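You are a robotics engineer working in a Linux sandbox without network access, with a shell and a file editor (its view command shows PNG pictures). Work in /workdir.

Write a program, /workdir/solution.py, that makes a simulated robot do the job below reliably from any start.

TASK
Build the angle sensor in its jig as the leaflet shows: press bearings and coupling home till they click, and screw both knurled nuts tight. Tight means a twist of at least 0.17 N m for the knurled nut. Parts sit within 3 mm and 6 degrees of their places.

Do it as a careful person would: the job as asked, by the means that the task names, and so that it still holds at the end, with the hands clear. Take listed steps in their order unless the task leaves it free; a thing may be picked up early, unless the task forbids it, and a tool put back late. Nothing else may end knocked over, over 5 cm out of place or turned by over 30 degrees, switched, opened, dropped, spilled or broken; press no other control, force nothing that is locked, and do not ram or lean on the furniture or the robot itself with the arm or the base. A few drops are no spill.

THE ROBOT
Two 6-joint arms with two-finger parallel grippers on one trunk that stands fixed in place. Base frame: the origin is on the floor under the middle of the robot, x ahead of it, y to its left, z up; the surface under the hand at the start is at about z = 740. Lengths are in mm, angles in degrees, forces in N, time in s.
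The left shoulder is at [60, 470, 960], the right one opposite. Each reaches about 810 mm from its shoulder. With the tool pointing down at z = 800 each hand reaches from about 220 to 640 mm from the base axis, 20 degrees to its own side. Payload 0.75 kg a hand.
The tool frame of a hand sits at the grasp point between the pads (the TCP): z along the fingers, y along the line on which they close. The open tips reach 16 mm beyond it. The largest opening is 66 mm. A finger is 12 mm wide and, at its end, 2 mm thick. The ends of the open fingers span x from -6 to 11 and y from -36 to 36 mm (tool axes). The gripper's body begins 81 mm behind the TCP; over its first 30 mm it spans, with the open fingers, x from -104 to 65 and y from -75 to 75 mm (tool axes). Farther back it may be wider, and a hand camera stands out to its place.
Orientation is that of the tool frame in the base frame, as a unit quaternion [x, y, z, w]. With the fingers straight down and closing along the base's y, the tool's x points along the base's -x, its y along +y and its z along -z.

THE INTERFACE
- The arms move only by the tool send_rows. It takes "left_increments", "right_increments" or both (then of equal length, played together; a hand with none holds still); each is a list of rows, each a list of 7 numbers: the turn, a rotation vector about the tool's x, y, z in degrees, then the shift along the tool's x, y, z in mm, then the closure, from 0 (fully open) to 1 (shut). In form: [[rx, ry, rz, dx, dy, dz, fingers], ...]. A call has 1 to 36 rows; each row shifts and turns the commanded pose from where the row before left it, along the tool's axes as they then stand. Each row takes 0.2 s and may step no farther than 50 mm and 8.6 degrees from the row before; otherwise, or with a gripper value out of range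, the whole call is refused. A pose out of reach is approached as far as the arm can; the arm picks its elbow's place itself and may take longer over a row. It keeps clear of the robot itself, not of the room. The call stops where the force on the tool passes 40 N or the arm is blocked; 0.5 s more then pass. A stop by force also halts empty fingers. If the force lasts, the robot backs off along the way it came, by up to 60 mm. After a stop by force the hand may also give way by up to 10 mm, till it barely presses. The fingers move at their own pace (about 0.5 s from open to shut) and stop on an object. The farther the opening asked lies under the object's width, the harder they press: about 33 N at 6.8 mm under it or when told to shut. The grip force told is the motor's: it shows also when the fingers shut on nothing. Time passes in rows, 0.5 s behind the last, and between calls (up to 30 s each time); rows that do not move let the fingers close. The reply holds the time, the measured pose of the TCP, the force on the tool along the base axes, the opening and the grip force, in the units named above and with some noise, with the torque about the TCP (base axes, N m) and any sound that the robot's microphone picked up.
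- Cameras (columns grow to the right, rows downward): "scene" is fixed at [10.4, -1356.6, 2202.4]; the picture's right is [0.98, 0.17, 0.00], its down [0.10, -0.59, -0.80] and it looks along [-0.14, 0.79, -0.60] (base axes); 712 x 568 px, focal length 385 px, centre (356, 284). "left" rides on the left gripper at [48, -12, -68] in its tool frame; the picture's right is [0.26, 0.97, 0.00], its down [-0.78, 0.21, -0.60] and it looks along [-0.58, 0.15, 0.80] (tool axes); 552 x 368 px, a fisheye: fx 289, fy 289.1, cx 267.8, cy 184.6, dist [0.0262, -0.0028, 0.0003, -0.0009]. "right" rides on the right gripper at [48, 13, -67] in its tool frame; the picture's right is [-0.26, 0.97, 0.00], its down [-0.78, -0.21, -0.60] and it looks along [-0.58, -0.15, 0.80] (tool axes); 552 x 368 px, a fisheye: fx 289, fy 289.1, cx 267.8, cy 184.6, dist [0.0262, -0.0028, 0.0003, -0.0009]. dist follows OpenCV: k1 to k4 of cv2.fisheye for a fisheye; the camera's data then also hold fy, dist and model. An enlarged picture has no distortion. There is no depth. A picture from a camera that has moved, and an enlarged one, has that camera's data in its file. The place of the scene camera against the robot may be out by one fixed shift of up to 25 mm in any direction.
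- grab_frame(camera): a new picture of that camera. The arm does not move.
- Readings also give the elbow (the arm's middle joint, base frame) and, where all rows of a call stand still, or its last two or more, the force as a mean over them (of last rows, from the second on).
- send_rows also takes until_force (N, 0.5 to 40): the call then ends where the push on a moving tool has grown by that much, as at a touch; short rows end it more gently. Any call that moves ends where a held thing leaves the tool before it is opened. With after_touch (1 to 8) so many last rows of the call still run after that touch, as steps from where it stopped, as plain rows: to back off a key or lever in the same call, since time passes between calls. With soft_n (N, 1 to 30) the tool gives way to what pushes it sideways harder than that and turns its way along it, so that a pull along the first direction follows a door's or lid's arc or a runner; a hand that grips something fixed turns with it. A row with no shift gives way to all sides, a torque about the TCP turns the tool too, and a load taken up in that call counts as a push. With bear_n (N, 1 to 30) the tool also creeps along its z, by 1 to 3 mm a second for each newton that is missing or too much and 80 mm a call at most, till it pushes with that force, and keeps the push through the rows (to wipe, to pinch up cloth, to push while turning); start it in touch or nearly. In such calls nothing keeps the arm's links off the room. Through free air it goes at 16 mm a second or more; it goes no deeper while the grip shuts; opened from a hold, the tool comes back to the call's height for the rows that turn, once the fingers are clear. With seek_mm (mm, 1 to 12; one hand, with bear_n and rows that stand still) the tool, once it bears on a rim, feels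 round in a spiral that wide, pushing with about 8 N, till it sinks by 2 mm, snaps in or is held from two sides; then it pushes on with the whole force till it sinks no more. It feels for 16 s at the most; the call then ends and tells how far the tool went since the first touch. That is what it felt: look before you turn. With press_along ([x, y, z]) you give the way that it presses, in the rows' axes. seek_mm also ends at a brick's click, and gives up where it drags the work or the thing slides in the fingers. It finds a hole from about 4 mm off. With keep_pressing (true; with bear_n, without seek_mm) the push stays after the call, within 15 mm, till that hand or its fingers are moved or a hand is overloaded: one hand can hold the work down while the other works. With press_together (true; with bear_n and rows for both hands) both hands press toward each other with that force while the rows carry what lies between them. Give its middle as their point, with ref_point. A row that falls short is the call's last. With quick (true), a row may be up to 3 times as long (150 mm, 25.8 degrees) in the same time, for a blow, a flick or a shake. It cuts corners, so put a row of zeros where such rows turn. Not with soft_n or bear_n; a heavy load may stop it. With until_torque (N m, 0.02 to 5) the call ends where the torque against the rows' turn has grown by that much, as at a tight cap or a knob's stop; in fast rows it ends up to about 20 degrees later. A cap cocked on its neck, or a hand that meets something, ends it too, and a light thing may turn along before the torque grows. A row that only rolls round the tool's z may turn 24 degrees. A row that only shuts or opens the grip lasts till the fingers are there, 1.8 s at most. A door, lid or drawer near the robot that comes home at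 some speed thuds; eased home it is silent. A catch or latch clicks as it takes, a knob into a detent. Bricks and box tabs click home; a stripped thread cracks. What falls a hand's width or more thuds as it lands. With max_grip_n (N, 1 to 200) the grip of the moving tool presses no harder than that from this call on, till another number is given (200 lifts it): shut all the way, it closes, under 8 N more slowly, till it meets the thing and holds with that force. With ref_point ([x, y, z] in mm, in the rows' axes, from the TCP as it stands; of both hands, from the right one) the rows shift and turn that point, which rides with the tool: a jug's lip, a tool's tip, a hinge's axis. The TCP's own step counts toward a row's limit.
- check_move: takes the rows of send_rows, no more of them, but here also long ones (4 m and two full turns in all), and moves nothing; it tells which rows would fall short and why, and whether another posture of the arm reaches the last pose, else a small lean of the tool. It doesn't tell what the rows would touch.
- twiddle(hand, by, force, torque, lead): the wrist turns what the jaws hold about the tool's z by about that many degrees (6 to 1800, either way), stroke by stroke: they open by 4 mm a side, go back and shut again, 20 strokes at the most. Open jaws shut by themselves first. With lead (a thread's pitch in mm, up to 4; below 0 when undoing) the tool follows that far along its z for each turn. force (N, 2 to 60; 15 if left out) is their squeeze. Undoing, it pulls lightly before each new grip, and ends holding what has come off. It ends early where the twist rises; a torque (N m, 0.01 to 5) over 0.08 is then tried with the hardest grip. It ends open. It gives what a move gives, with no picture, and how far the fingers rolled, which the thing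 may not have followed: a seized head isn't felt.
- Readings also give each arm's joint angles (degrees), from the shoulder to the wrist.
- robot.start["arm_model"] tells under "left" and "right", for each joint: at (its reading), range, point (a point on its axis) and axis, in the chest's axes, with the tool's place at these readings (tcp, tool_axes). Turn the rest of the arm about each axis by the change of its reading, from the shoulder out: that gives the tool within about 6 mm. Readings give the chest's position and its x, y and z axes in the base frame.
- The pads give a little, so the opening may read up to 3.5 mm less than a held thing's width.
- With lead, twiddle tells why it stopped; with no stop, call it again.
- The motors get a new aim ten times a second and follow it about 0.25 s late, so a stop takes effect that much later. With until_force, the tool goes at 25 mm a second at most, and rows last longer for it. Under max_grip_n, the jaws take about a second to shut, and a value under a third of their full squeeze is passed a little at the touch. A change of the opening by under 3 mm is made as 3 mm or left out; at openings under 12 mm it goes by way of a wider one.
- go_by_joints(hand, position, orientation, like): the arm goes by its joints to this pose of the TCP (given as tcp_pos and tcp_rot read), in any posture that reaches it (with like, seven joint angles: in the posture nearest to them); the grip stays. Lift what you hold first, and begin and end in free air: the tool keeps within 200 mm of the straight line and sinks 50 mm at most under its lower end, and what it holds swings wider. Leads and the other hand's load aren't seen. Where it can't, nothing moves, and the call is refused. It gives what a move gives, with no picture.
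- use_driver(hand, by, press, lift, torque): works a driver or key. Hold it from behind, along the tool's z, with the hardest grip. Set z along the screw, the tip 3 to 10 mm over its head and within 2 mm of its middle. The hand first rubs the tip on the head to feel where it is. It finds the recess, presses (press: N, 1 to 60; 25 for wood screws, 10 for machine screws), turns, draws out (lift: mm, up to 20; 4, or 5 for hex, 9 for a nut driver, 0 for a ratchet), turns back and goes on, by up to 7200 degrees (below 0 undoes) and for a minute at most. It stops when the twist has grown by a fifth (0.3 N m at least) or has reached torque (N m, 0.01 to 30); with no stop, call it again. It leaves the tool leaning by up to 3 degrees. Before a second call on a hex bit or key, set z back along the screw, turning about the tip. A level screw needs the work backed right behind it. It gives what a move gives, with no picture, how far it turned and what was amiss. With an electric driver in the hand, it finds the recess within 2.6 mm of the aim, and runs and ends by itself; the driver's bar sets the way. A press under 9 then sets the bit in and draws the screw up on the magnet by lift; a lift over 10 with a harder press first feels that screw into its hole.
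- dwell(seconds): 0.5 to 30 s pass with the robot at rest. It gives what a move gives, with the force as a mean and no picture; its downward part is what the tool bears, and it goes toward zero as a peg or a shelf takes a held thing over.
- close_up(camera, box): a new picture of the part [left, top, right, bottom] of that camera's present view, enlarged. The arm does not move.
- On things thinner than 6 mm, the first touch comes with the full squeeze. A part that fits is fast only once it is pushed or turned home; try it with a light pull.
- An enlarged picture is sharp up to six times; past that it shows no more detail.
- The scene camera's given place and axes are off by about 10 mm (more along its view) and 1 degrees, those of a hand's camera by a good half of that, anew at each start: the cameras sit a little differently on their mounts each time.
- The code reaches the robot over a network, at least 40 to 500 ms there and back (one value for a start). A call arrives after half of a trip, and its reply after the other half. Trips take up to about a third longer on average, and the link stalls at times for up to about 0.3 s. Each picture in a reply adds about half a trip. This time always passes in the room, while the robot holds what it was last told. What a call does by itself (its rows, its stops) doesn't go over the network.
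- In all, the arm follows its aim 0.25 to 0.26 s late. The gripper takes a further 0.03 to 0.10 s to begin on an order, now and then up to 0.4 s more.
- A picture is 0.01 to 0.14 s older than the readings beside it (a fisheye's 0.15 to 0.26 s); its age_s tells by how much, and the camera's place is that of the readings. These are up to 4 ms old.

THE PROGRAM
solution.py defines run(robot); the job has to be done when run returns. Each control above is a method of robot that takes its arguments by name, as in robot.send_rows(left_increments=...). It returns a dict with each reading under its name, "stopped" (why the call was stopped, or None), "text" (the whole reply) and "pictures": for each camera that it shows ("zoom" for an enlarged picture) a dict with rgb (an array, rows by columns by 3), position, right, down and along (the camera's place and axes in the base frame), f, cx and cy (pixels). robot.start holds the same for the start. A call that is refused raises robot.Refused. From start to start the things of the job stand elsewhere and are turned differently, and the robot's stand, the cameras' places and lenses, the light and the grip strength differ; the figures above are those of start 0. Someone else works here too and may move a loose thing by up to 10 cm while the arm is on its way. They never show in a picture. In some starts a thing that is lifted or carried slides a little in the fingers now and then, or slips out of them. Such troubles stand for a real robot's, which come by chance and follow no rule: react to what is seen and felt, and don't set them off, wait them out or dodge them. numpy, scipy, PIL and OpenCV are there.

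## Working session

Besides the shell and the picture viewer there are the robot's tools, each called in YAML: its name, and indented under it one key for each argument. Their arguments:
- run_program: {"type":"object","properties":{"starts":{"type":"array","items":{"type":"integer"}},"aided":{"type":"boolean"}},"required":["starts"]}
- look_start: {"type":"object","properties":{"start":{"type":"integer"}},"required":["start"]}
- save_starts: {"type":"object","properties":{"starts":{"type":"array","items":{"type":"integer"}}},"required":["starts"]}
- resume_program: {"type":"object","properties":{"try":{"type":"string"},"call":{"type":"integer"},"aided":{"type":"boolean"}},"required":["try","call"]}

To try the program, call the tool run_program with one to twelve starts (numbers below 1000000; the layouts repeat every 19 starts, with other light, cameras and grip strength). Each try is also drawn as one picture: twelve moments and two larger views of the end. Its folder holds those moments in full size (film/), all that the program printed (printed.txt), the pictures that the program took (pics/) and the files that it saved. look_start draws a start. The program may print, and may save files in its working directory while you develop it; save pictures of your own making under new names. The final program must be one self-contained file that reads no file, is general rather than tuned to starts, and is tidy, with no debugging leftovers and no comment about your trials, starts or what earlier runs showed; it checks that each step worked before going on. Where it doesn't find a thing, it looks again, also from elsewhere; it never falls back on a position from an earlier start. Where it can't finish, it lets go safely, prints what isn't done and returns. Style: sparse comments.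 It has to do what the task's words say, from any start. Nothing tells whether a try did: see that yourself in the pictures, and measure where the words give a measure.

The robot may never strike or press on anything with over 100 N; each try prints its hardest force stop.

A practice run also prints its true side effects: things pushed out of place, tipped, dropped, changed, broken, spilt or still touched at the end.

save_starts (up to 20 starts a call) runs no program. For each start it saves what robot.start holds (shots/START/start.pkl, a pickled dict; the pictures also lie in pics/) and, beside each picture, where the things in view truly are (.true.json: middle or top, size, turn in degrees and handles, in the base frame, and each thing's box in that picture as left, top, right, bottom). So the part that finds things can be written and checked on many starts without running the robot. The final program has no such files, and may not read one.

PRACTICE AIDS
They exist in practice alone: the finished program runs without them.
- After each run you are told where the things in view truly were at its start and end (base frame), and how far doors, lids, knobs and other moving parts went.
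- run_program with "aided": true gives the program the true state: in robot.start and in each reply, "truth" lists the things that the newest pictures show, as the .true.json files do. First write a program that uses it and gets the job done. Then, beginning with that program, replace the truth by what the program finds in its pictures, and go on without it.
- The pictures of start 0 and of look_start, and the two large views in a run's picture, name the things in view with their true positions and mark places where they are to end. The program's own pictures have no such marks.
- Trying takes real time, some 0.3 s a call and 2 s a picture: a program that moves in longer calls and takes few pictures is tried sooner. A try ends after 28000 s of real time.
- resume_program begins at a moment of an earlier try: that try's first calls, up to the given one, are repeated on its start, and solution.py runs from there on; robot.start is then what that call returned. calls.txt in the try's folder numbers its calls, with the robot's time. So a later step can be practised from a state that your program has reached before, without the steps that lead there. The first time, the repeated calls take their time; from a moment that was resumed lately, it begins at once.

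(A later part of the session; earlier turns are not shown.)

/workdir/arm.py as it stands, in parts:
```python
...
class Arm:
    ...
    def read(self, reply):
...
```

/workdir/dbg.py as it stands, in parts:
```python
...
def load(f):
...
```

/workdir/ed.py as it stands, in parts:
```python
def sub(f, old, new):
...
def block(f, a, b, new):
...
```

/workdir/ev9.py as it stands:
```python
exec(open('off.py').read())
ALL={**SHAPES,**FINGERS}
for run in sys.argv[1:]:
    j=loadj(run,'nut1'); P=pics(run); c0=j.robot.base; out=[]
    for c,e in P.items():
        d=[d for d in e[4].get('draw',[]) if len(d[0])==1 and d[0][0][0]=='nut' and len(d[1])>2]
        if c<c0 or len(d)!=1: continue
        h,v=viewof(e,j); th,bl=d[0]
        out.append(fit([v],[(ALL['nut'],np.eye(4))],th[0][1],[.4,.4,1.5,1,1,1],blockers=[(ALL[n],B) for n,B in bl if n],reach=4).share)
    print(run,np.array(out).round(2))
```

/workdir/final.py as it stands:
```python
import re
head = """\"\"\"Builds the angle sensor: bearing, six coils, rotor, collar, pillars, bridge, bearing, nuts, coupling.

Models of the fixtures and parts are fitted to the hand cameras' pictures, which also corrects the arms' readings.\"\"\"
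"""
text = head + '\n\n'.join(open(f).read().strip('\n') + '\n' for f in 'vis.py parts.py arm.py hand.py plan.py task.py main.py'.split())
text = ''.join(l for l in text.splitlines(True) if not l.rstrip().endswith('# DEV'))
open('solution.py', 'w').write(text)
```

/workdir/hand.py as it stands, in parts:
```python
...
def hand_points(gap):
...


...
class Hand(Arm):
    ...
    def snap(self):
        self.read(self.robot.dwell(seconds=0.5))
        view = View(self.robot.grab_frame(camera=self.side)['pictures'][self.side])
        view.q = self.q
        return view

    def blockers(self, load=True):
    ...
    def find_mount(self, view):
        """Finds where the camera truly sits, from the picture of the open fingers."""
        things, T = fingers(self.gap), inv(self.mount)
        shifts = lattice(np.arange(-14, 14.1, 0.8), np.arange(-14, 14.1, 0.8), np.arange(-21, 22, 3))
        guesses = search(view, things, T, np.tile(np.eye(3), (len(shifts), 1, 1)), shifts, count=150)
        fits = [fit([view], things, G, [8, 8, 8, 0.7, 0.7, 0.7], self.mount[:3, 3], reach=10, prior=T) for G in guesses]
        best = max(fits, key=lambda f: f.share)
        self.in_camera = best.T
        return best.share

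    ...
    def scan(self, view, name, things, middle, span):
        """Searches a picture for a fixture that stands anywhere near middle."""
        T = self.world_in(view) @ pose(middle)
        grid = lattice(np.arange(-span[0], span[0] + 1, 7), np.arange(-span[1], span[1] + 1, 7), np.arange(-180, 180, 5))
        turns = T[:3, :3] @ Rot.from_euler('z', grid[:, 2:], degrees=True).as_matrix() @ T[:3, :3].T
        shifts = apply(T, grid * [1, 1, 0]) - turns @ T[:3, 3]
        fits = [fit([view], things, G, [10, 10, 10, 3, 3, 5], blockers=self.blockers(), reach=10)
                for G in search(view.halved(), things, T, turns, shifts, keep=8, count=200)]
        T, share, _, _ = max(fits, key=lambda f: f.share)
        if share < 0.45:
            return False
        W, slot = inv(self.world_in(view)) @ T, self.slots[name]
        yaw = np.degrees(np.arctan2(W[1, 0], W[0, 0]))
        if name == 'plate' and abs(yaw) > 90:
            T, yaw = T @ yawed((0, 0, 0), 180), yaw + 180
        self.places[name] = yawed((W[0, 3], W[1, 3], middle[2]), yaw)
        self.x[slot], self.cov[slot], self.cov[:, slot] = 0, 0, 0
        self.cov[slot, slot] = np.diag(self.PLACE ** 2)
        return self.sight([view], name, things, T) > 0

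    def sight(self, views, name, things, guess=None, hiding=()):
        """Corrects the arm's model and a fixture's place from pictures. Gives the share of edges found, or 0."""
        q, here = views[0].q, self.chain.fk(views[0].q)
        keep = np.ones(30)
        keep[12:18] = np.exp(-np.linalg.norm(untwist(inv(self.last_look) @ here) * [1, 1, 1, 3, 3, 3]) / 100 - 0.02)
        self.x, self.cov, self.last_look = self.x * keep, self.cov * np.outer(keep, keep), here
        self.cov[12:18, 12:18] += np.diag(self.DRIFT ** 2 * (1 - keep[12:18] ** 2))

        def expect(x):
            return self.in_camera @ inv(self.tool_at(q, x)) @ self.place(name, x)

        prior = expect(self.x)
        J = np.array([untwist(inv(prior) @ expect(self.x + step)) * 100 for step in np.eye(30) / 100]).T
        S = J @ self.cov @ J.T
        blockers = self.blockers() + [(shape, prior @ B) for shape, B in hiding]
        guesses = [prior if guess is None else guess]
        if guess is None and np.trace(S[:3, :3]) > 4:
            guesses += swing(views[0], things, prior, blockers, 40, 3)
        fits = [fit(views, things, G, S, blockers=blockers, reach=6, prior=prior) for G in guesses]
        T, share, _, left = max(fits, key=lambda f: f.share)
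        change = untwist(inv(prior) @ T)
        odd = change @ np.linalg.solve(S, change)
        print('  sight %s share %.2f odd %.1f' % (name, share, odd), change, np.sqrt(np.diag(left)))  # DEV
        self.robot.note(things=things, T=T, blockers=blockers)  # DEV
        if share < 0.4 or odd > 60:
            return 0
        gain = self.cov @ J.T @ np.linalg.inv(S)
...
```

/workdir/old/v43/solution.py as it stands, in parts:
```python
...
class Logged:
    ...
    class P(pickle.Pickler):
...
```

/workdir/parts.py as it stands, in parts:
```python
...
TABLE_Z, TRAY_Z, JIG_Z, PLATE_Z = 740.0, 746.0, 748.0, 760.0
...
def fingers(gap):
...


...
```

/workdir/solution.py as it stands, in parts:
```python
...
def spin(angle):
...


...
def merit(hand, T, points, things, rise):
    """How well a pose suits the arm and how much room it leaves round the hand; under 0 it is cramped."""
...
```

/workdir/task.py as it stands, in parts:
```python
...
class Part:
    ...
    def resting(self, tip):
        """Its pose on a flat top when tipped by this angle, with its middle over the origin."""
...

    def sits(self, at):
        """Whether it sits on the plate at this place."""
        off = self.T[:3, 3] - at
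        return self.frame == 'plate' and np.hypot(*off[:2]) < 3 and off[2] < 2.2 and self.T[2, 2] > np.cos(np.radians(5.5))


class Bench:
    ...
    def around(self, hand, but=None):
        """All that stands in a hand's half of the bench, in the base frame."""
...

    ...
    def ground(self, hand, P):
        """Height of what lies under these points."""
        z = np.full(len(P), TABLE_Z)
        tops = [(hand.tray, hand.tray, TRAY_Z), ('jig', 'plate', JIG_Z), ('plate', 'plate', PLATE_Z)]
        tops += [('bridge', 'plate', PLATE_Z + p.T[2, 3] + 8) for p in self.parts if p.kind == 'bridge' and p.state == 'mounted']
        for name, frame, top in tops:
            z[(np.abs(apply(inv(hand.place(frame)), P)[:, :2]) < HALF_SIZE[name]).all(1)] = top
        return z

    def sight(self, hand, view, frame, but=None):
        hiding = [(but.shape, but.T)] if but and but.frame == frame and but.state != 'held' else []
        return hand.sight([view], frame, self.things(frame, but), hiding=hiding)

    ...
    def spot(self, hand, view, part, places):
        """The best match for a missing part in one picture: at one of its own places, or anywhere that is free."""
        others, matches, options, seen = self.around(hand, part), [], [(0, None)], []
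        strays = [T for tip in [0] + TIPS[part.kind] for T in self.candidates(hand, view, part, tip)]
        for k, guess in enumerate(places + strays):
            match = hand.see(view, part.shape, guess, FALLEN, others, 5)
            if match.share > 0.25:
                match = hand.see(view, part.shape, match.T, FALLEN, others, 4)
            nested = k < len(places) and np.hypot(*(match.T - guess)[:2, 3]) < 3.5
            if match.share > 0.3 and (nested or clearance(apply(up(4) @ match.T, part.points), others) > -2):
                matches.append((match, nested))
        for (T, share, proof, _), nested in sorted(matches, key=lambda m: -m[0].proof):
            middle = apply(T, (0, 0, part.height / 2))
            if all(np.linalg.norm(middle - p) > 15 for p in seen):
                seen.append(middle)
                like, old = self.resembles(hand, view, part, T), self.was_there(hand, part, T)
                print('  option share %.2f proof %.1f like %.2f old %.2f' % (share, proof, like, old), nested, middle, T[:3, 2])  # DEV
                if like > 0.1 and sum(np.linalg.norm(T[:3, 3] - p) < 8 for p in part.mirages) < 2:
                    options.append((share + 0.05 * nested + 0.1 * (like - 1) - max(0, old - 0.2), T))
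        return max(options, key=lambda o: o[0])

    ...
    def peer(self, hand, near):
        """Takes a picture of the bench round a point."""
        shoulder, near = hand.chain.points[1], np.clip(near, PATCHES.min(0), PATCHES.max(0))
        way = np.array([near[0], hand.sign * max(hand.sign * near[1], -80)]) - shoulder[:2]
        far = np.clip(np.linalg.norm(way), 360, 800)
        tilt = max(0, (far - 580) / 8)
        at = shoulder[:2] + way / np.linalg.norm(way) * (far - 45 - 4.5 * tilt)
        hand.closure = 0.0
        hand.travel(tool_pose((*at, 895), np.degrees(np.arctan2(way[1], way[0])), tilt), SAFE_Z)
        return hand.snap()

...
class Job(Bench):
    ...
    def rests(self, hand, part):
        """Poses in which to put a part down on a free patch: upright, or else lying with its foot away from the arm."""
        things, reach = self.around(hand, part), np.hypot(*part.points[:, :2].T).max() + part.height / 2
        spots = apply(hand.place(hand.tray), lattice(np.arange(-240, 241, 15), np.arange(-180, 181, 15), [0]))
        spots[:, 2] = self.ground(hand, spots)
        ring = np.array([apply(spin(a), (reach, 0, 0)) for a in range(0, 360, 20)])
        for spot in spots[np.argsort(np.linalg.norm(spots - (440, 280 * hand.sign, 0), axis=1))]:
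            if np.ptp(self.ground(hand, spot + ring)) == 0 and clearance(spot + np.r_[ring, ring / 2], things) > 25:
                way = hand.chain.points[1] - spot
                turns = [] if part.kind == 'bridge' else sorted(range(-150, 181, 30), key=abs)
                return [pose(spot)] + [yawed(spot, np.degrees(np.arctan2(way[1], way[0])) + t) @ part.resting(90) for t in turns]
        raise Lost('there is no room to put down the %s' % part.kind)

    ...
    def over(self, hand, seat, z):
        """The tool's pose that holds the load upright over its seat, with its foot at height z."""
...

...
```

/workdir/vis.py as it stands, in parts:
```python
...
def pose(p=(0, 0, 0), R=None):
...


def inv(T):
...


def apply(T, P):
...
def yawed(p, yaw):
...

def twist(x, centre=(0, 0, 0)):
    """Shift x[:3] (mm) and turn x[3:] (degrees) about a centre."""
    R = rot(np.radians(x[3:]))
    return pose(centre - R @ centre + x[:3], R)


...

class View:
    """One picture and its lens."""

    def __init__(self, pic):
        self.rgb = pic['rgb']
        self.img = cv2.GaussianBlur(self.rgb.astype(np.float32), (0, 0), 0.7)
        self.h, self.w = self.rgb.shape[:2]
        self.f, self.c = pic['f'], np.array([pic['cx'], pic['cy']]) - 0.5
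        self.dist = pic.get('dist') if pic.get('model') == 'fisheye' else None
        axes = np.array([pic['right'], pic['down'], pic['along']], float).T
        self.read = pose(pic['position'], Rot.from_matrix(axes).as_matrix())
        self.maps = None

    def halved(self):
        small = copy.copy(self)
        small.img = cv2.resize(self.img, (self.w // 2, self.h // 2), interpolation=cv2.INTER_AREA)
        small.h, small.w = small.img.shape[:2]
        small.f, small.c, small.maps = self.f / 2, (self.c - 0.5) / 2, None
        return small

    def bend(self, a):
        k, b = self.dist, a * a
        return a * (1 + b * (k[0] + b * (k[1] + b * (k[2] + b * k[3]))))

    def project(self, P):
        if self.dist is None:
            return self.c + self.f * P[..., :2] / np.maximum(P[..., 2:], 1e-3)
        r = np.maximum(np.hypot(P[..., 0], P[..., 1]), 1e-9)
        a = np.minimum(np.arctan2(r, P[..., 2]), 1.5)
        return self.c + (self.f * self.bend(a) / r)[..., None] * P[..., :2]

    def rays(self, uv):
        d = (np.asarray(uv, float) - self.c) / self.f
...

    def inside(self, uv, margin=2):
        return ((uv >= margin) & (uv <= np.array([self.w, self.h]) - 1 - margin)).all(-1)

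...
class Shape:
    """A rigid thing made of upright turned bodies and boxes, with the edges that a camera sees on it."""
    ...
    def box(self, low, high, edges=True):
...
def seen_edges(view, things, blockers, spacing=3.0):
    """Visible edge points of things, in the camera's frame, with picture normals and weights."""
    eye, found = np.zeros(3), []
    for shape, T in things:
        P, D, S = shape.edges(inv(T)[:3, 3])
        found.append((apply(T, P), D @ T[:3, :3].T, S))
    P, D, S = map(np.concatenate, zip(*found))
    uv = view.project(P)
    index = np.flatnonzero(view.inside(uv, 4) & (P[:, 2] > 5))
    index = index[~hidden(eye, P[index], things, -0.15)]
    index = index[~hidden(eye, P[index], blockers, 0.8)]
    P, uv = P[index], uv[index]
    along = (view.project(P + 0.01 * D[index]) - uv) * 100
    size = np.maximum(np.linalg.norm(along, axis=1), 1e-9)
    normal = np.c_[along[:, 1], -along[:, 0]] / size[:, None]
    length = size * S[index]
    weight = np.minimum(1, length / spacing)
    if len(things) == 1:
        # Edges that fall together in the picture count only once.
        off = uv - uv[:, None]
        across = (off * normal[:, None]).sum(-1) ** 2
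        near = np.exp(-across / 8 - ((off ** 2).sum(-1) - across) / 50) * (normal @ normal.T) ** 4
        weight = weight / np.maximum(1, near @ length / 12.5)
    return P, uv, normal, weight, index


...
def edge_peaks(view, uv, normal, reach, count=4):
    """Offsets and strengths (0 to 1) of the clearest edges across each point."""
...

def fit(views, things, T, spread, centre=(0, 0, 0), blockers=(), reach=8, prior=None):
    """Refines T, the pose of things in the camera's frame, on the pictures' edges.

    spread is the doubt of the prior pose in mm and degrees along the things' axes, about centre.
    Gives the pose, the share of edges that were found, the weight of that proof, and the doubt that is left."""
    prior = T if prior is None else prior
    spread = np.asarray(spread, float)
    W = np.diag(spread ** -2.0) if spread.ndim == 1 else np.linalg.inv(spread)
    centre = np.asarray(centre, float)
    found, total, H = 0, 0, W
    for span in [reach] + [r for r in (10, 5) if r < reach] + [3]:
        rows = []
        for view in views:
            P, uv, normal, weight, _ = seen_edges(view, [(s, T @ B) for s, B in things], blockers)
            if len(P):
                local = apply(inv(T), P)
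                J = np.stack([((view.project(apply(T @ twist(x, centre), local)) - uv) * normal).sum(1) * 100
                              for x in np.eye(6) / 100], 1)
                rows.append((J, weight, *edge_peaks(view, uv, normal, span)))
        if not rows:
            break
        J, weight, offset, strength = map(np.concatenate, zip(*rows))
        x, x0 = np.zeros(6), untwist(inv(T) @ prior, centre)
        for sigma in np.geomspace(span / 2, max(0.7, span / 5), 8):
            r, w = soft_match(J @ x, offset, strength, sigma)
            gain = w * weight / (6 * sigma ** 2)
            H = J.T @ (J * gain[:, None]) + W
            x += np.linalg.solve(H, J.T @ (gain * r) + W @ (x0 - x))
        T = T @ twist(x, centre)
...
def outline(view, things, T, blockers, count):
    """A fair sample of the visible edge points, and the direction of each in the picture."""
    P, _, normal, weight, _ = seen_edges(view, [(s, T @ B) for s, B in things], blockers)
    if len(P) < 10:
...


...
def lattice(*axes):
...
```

```bash
cd /workdir && mkdir -p old/v44 && cp vis.py parts.py arm.py hand.py plan.py task.py main.py old/v44/ && cat > e_5.py <<'E'
from ed import *
import re
block('vis.py','    def bend(self','    def inside(','''    def project(self, P):
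        r = np.maximum(np.hypot(P[..., 0], P[..., 1]), 1e-9)
        a = np.minimum(np.arctan2(r, P[..., 2]), 1.5)
        k, b = self.dist, a * a
        bent = a * (1 + b * (k[0] + b * (k[1] + b * (k[2] + b * k[3]))))
        return self.c + (self.f * bent / r)[..., None] * P[..., :2]

''')
block('vis.py','class View:','    def halved(','''class View:
    """One picture of a hand's fisheye camera, and the joint angles at which it was taken."""

    def __init__(self, pic, q=None):
        self.img = cv2.GaussianBlur(pic['rgb'].astype(np.float32), (0, 0), 0.7)
        self.h, self.w = self.img.shape[:2]
        self.f, self.c, self.dist = pic['f'], np.array([pic['cx'], pic['cy']]) - 0.5, pic['dist']
        axes = np.array([pic['right'], pic['down'], pic['along']], float).T
        self.read = pose(pic['position'], Rot.from_matrix(axes).as_matrix())
        self.q, self.maps = q, None

''')
sub('vis.py','def fit(views,','def fit(view,')
sub('vis.py',"on the pictures' edges","on the picture's edges")
block('vis.py','        rows = []\n        for view in views','        x, x0 = np.zeros(6)','''        P, uv, normal, weight = seen_edges(view, [(s, T @ B) for s, B in things], blockers)
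        if not len(P):
            break
        local = apply(inv(T), P)
        J = np.stack([((view.project(apply(T @ twist(x, centre), local)) - uv) * normal).sum(1) * 100
                      for x in np.eye(6) / 100], 1)
        offset, strength = edge_peaks(view, uv, normal, span)
''')
sub('vis.py','return P, uv, normal, weight, index','return P, uv, normal, weight')
sub('vis.py','P, _, normal, weight, _ = seen','P, _, normal, weight = seen')
s=open('hand.py').read()
s=s.replace('fit([view],','fit(view,').replace('self.sight([view],','self.sight(view,').replace('def sight(self, views,','def sight(self, view,').replace('views[0]','view').replace('fit(views,','fit(view,').replace("place from pictures.","place from a picture.")
s=s.replace('''        view = View(self.robot.grab_frame(camera=self.side)['pictures'][self.side])
        view.q = self.q
        return view
''','''        return View(self.robot.grab_frame(camera=self.side)['pictures'][self.side], self.q)
''')
open('hand.py','w').write(s)
sub('task.py','hand.sight([view],','hand.sight(view,')
sub('task.py','''        for (T, share, proof, _), nested in sorted''','''        for (T, share, _, _), nested in sorted''')
sub('task.py',"share %.2f proof %.1f like %.2f old %.2f' % (share, proof, like, old)","share %.2f like %.2f old %.2f' % (share, like, old)")
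sub('task.py','''        tops += [('bridge', 'plate', PLATE_Z + p.T[2, 3] + 8) for p in self.parts if p.kind == 'bridge' and p.state == 'mounted']
''','''        tops += [('bridge', 'plate', PLATE_Z + p.T[2, 3] + 8) for p in self.parts
                 if p.kind == 'bridge' and p.state == 'mounted']
''')
for f in 'ev3.py ev5.py ev8.py ev9.py'.split():
    s=open(f).read().replace('fit([v],','fit(v,').replace('fit([view],','fit(view,'); open(f,'w').write(s)
E
python3 e_5.py; python3 final.py; python3 lint.py; awk 'length>120{print FNR": "$0}' solution.py; python3 ev9.py 044_start39; grep -n 'first_views' hand.py task.py
```

```text
undefined set()
1558 lines; longest 129 [1070, 1144]
422:     'bench and trunk': Shape().box((-2000, -2000, -50), (2000, 2000, 0), False).box((-300, -600, 0), (170, 600, 200), False),
723:         grid = lattice(np.arange(-span[0], span[0] + 1, 7), np.arange(-span[1], span[1] + 1, 7), np.arange(-180, 180, 5))
854: # Width and middle height of where the fingers take it, height of the fingertips over its foot, play of the open fingers.
887:         return self.frame == 'plate' and np.hypot(*off[:2]) < 3 and off[2] < 2.2 and self.T[2, 2] > np.cos(np.radians(5.5))
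1070:         rings = [(r * np.cos(a), r * np.sin(a), 0) for r, n in ((0, 1), (90, 4), (190, 8)) for a in np.arange(n) * 2 * np.pi / n]
1144:                 return [pose(spot)] + [yawed(spot, np.degrees(np.arctan2(way[1], way[0])) + t) @ part.resting(90) for t in turns]
1253:         return merit(hand, self.over(hand, seat, seat[2, 3] + 1.2), hand_points(part.width + 5), self.around(hand), 0) > -1.2
044_start39 [0.72 0.67 0.69 0.7  0.69 0.69 0.68 0.71 0.7  0.71 0.74 0.73 0.61 0.63 0.75 0.71 0.73 0.72 0.74 0.73 0.75 0.75 0.74 0.74 0.73 0.73 0.73 0.73 0.73 0.74 0.75 0.73 0.73
 0.73]
hand.py:46:        self.first_views, self.shunned = [], []
task.py:140:        hand.first_views = [tray_view, plate_view]
task.py:143:            hand.first_views.append(self.look(hand))
task.py:173:        return max(hand.see(view, part.shape, T, [1] * 6, stood, 3).share for view in hand.first_views)
```

```bash
cd /workdir && cat > e_6.py <<'E'
from ed import *
sub('parts.py','''    'bench and trunk': Shape().box((-2000, -2000, -50), (2000, 2000, 0), False).box((-300, -600, 0), (170, 600, 200), False),
''','''    'bench and trunk': Shape().box((-999, -999, -50), (999, 999, 0), False).box((0, -600, 0), (170, 600, 200), False),
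''')
sub('hand.py','''        grid = lattice(np.arange(-span[0], span[0] + 1, 7), np.arange(-span[1], span[1] + 1, 7), np.arange(-180, 180, 5))
''','''        grid = lattice(*(np.arange(-half, half + 1, 7) for half in span), np.arange(-180, 180, 5))
''')
sub('task.py','# Width and middle height of where the fingers take it, height of the fingertips over its foot, play of the open fingers.','# Width and middle height of where a part is taken, height of the fingertips over its foot, play of the open fingers.')
sub('task.py','''        off = self.T[:3, 3] - at
        return self.frame == 'plate' and np.hypot(*off[:2]) < 3 and off[2] < 2.2 and self.T[2, 2] > np.cos(np.radians(5.5))
''','''        off, upright = self.T[:3, 3] - at, self.T[2, 2] > np.cos(np.radians(5.5))
        return self.frame == 'plate' and upright and np.hypot(*off[:2]) < 3 and off[2] < 2.2
''')
sub('task.py','''        rings = [(r * np.cos(a), r * np.sin(a), 0) for r, n in ((0, 1), (90, 4), (190, 8)) for a in np.arange(n) * 2 * np.pi / n]
''','''        rings = [apply(spin(a), (r, 0, 0)) for r, step in ((0, 360), (90, 90), (190, 45)) for a in range(0, 360, step)]
''')
sub('task.py','''                way = hand.chain.points[1] - spot
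                turns = [] if part.kind == 'bridge' else sorted(range(-150, 181, 30), key=abs)
                return [pose(spot)] + [yawed(spot, np.degrees(np.arctan2(way[1], way[0])) + t) @ part.resting(90) for t in turns]
''','''                home = bearing_of(hand.chain.points[1] - spot)
                turns = [] if part.kind == 'bridge' else sorted(range(-150, 181, 30), key=abs)
                return [pose(spot)] + [yawed(spot, home + turn) @ part.resting(90) for turn in turns]
''')
sub('task.py','''        return merit(hand, self.over(hand, seat, seat[2, 3] + 1.2), hand_points(part.width + 5), self.around(hand), 0) > -1.2
''','''        seated = self.over(hand, seat, seat[2, 3] + 1.2)
        return merit(hand, seated, hand_points(part.width + 5), self.around(hand), 0) > -1.2
''')
sub('task.py','np.degrees(np.arctan2(way[1], way[0])), tilt)','heading_of(way), tilt)')
sub('task.py','bearing_of(','heading_of(')
sub('hand.py','yaw = np.degrees(np.arctan2(W[1, 0], W[0, 0]))','yaw = heading_of(W[:, 0])')
sub('vis.py','''def twist(x,''','''def heading_of(way):
    return np.degrees(np.arctan2(way[1], way[0]))


def twist(x,''')
E
python3 e_6.py; python3 final.py; python3 lint.py; cat > smoke.py <<'E'
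import sys,pickle,glob,cv2,numpy as np,traceback
run=sys.argv[1]; L=pickle.load(open('runs/%s/log.pkl'%run,'rb'))
files=sorted((f for f in glob.glob('runs/%s/pics/*.png'%run) if '/000_' not in f),key=lambda f:int(f.split('/')[-1].split('_')[0]))
im=lambda f:cv2.imread(f)[...,::-1].copy()
class End(BaseException): pass
class Robot:
    class Refused(Exception): pass
    def __init__(s):
        s.start=L[0][2]; s.i=0; s.k=0
        for c,p in s.start['pictures'].items(): p['rgb']=im('runs/%s/pics/000_%s.png'%(run,c))
    def __getattr__(s,name):
        def call(**kw):
            # Replays loosely: skips surplus moves, repeats the last reading for extra ones.
            if name!='send_rows':
                while s.i+1<len(L) and L[s.i+1][0]!=name: s.i+=1
            if s.i+1>=len(L): raise End
            if L[s.i+1][0]==name: s.i+=1
            r=L[s.i][2]
            if 'left_tcp_pos' not in r and name!='grab_frame': r=L[s.i-1][2]
            if name=='grab_frame':
                r['pictures'][kw['camera']]['rgb']=im(files[s.k]); s.k+=1
            return r
        return call
g={}; exec(open('solution.py').read(),g); R=Robot()
try: g['run'](R)
except End: print('log ended')
print('reached call',R.i,'of',len(L))
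E
ls runs/044_start30/pics | head -5; time python3 smoke.py 044_start30 2>&1 | tail -20
```

```text
undefined set()
1563 lines; longest 120 []
000_left.json
000_left.png
000_right.json
000_right.png
000_scene.json
log ended
reached call 715 of 716
real	1m3.601s
user	1m19.007s
sys	0m1.044s
```

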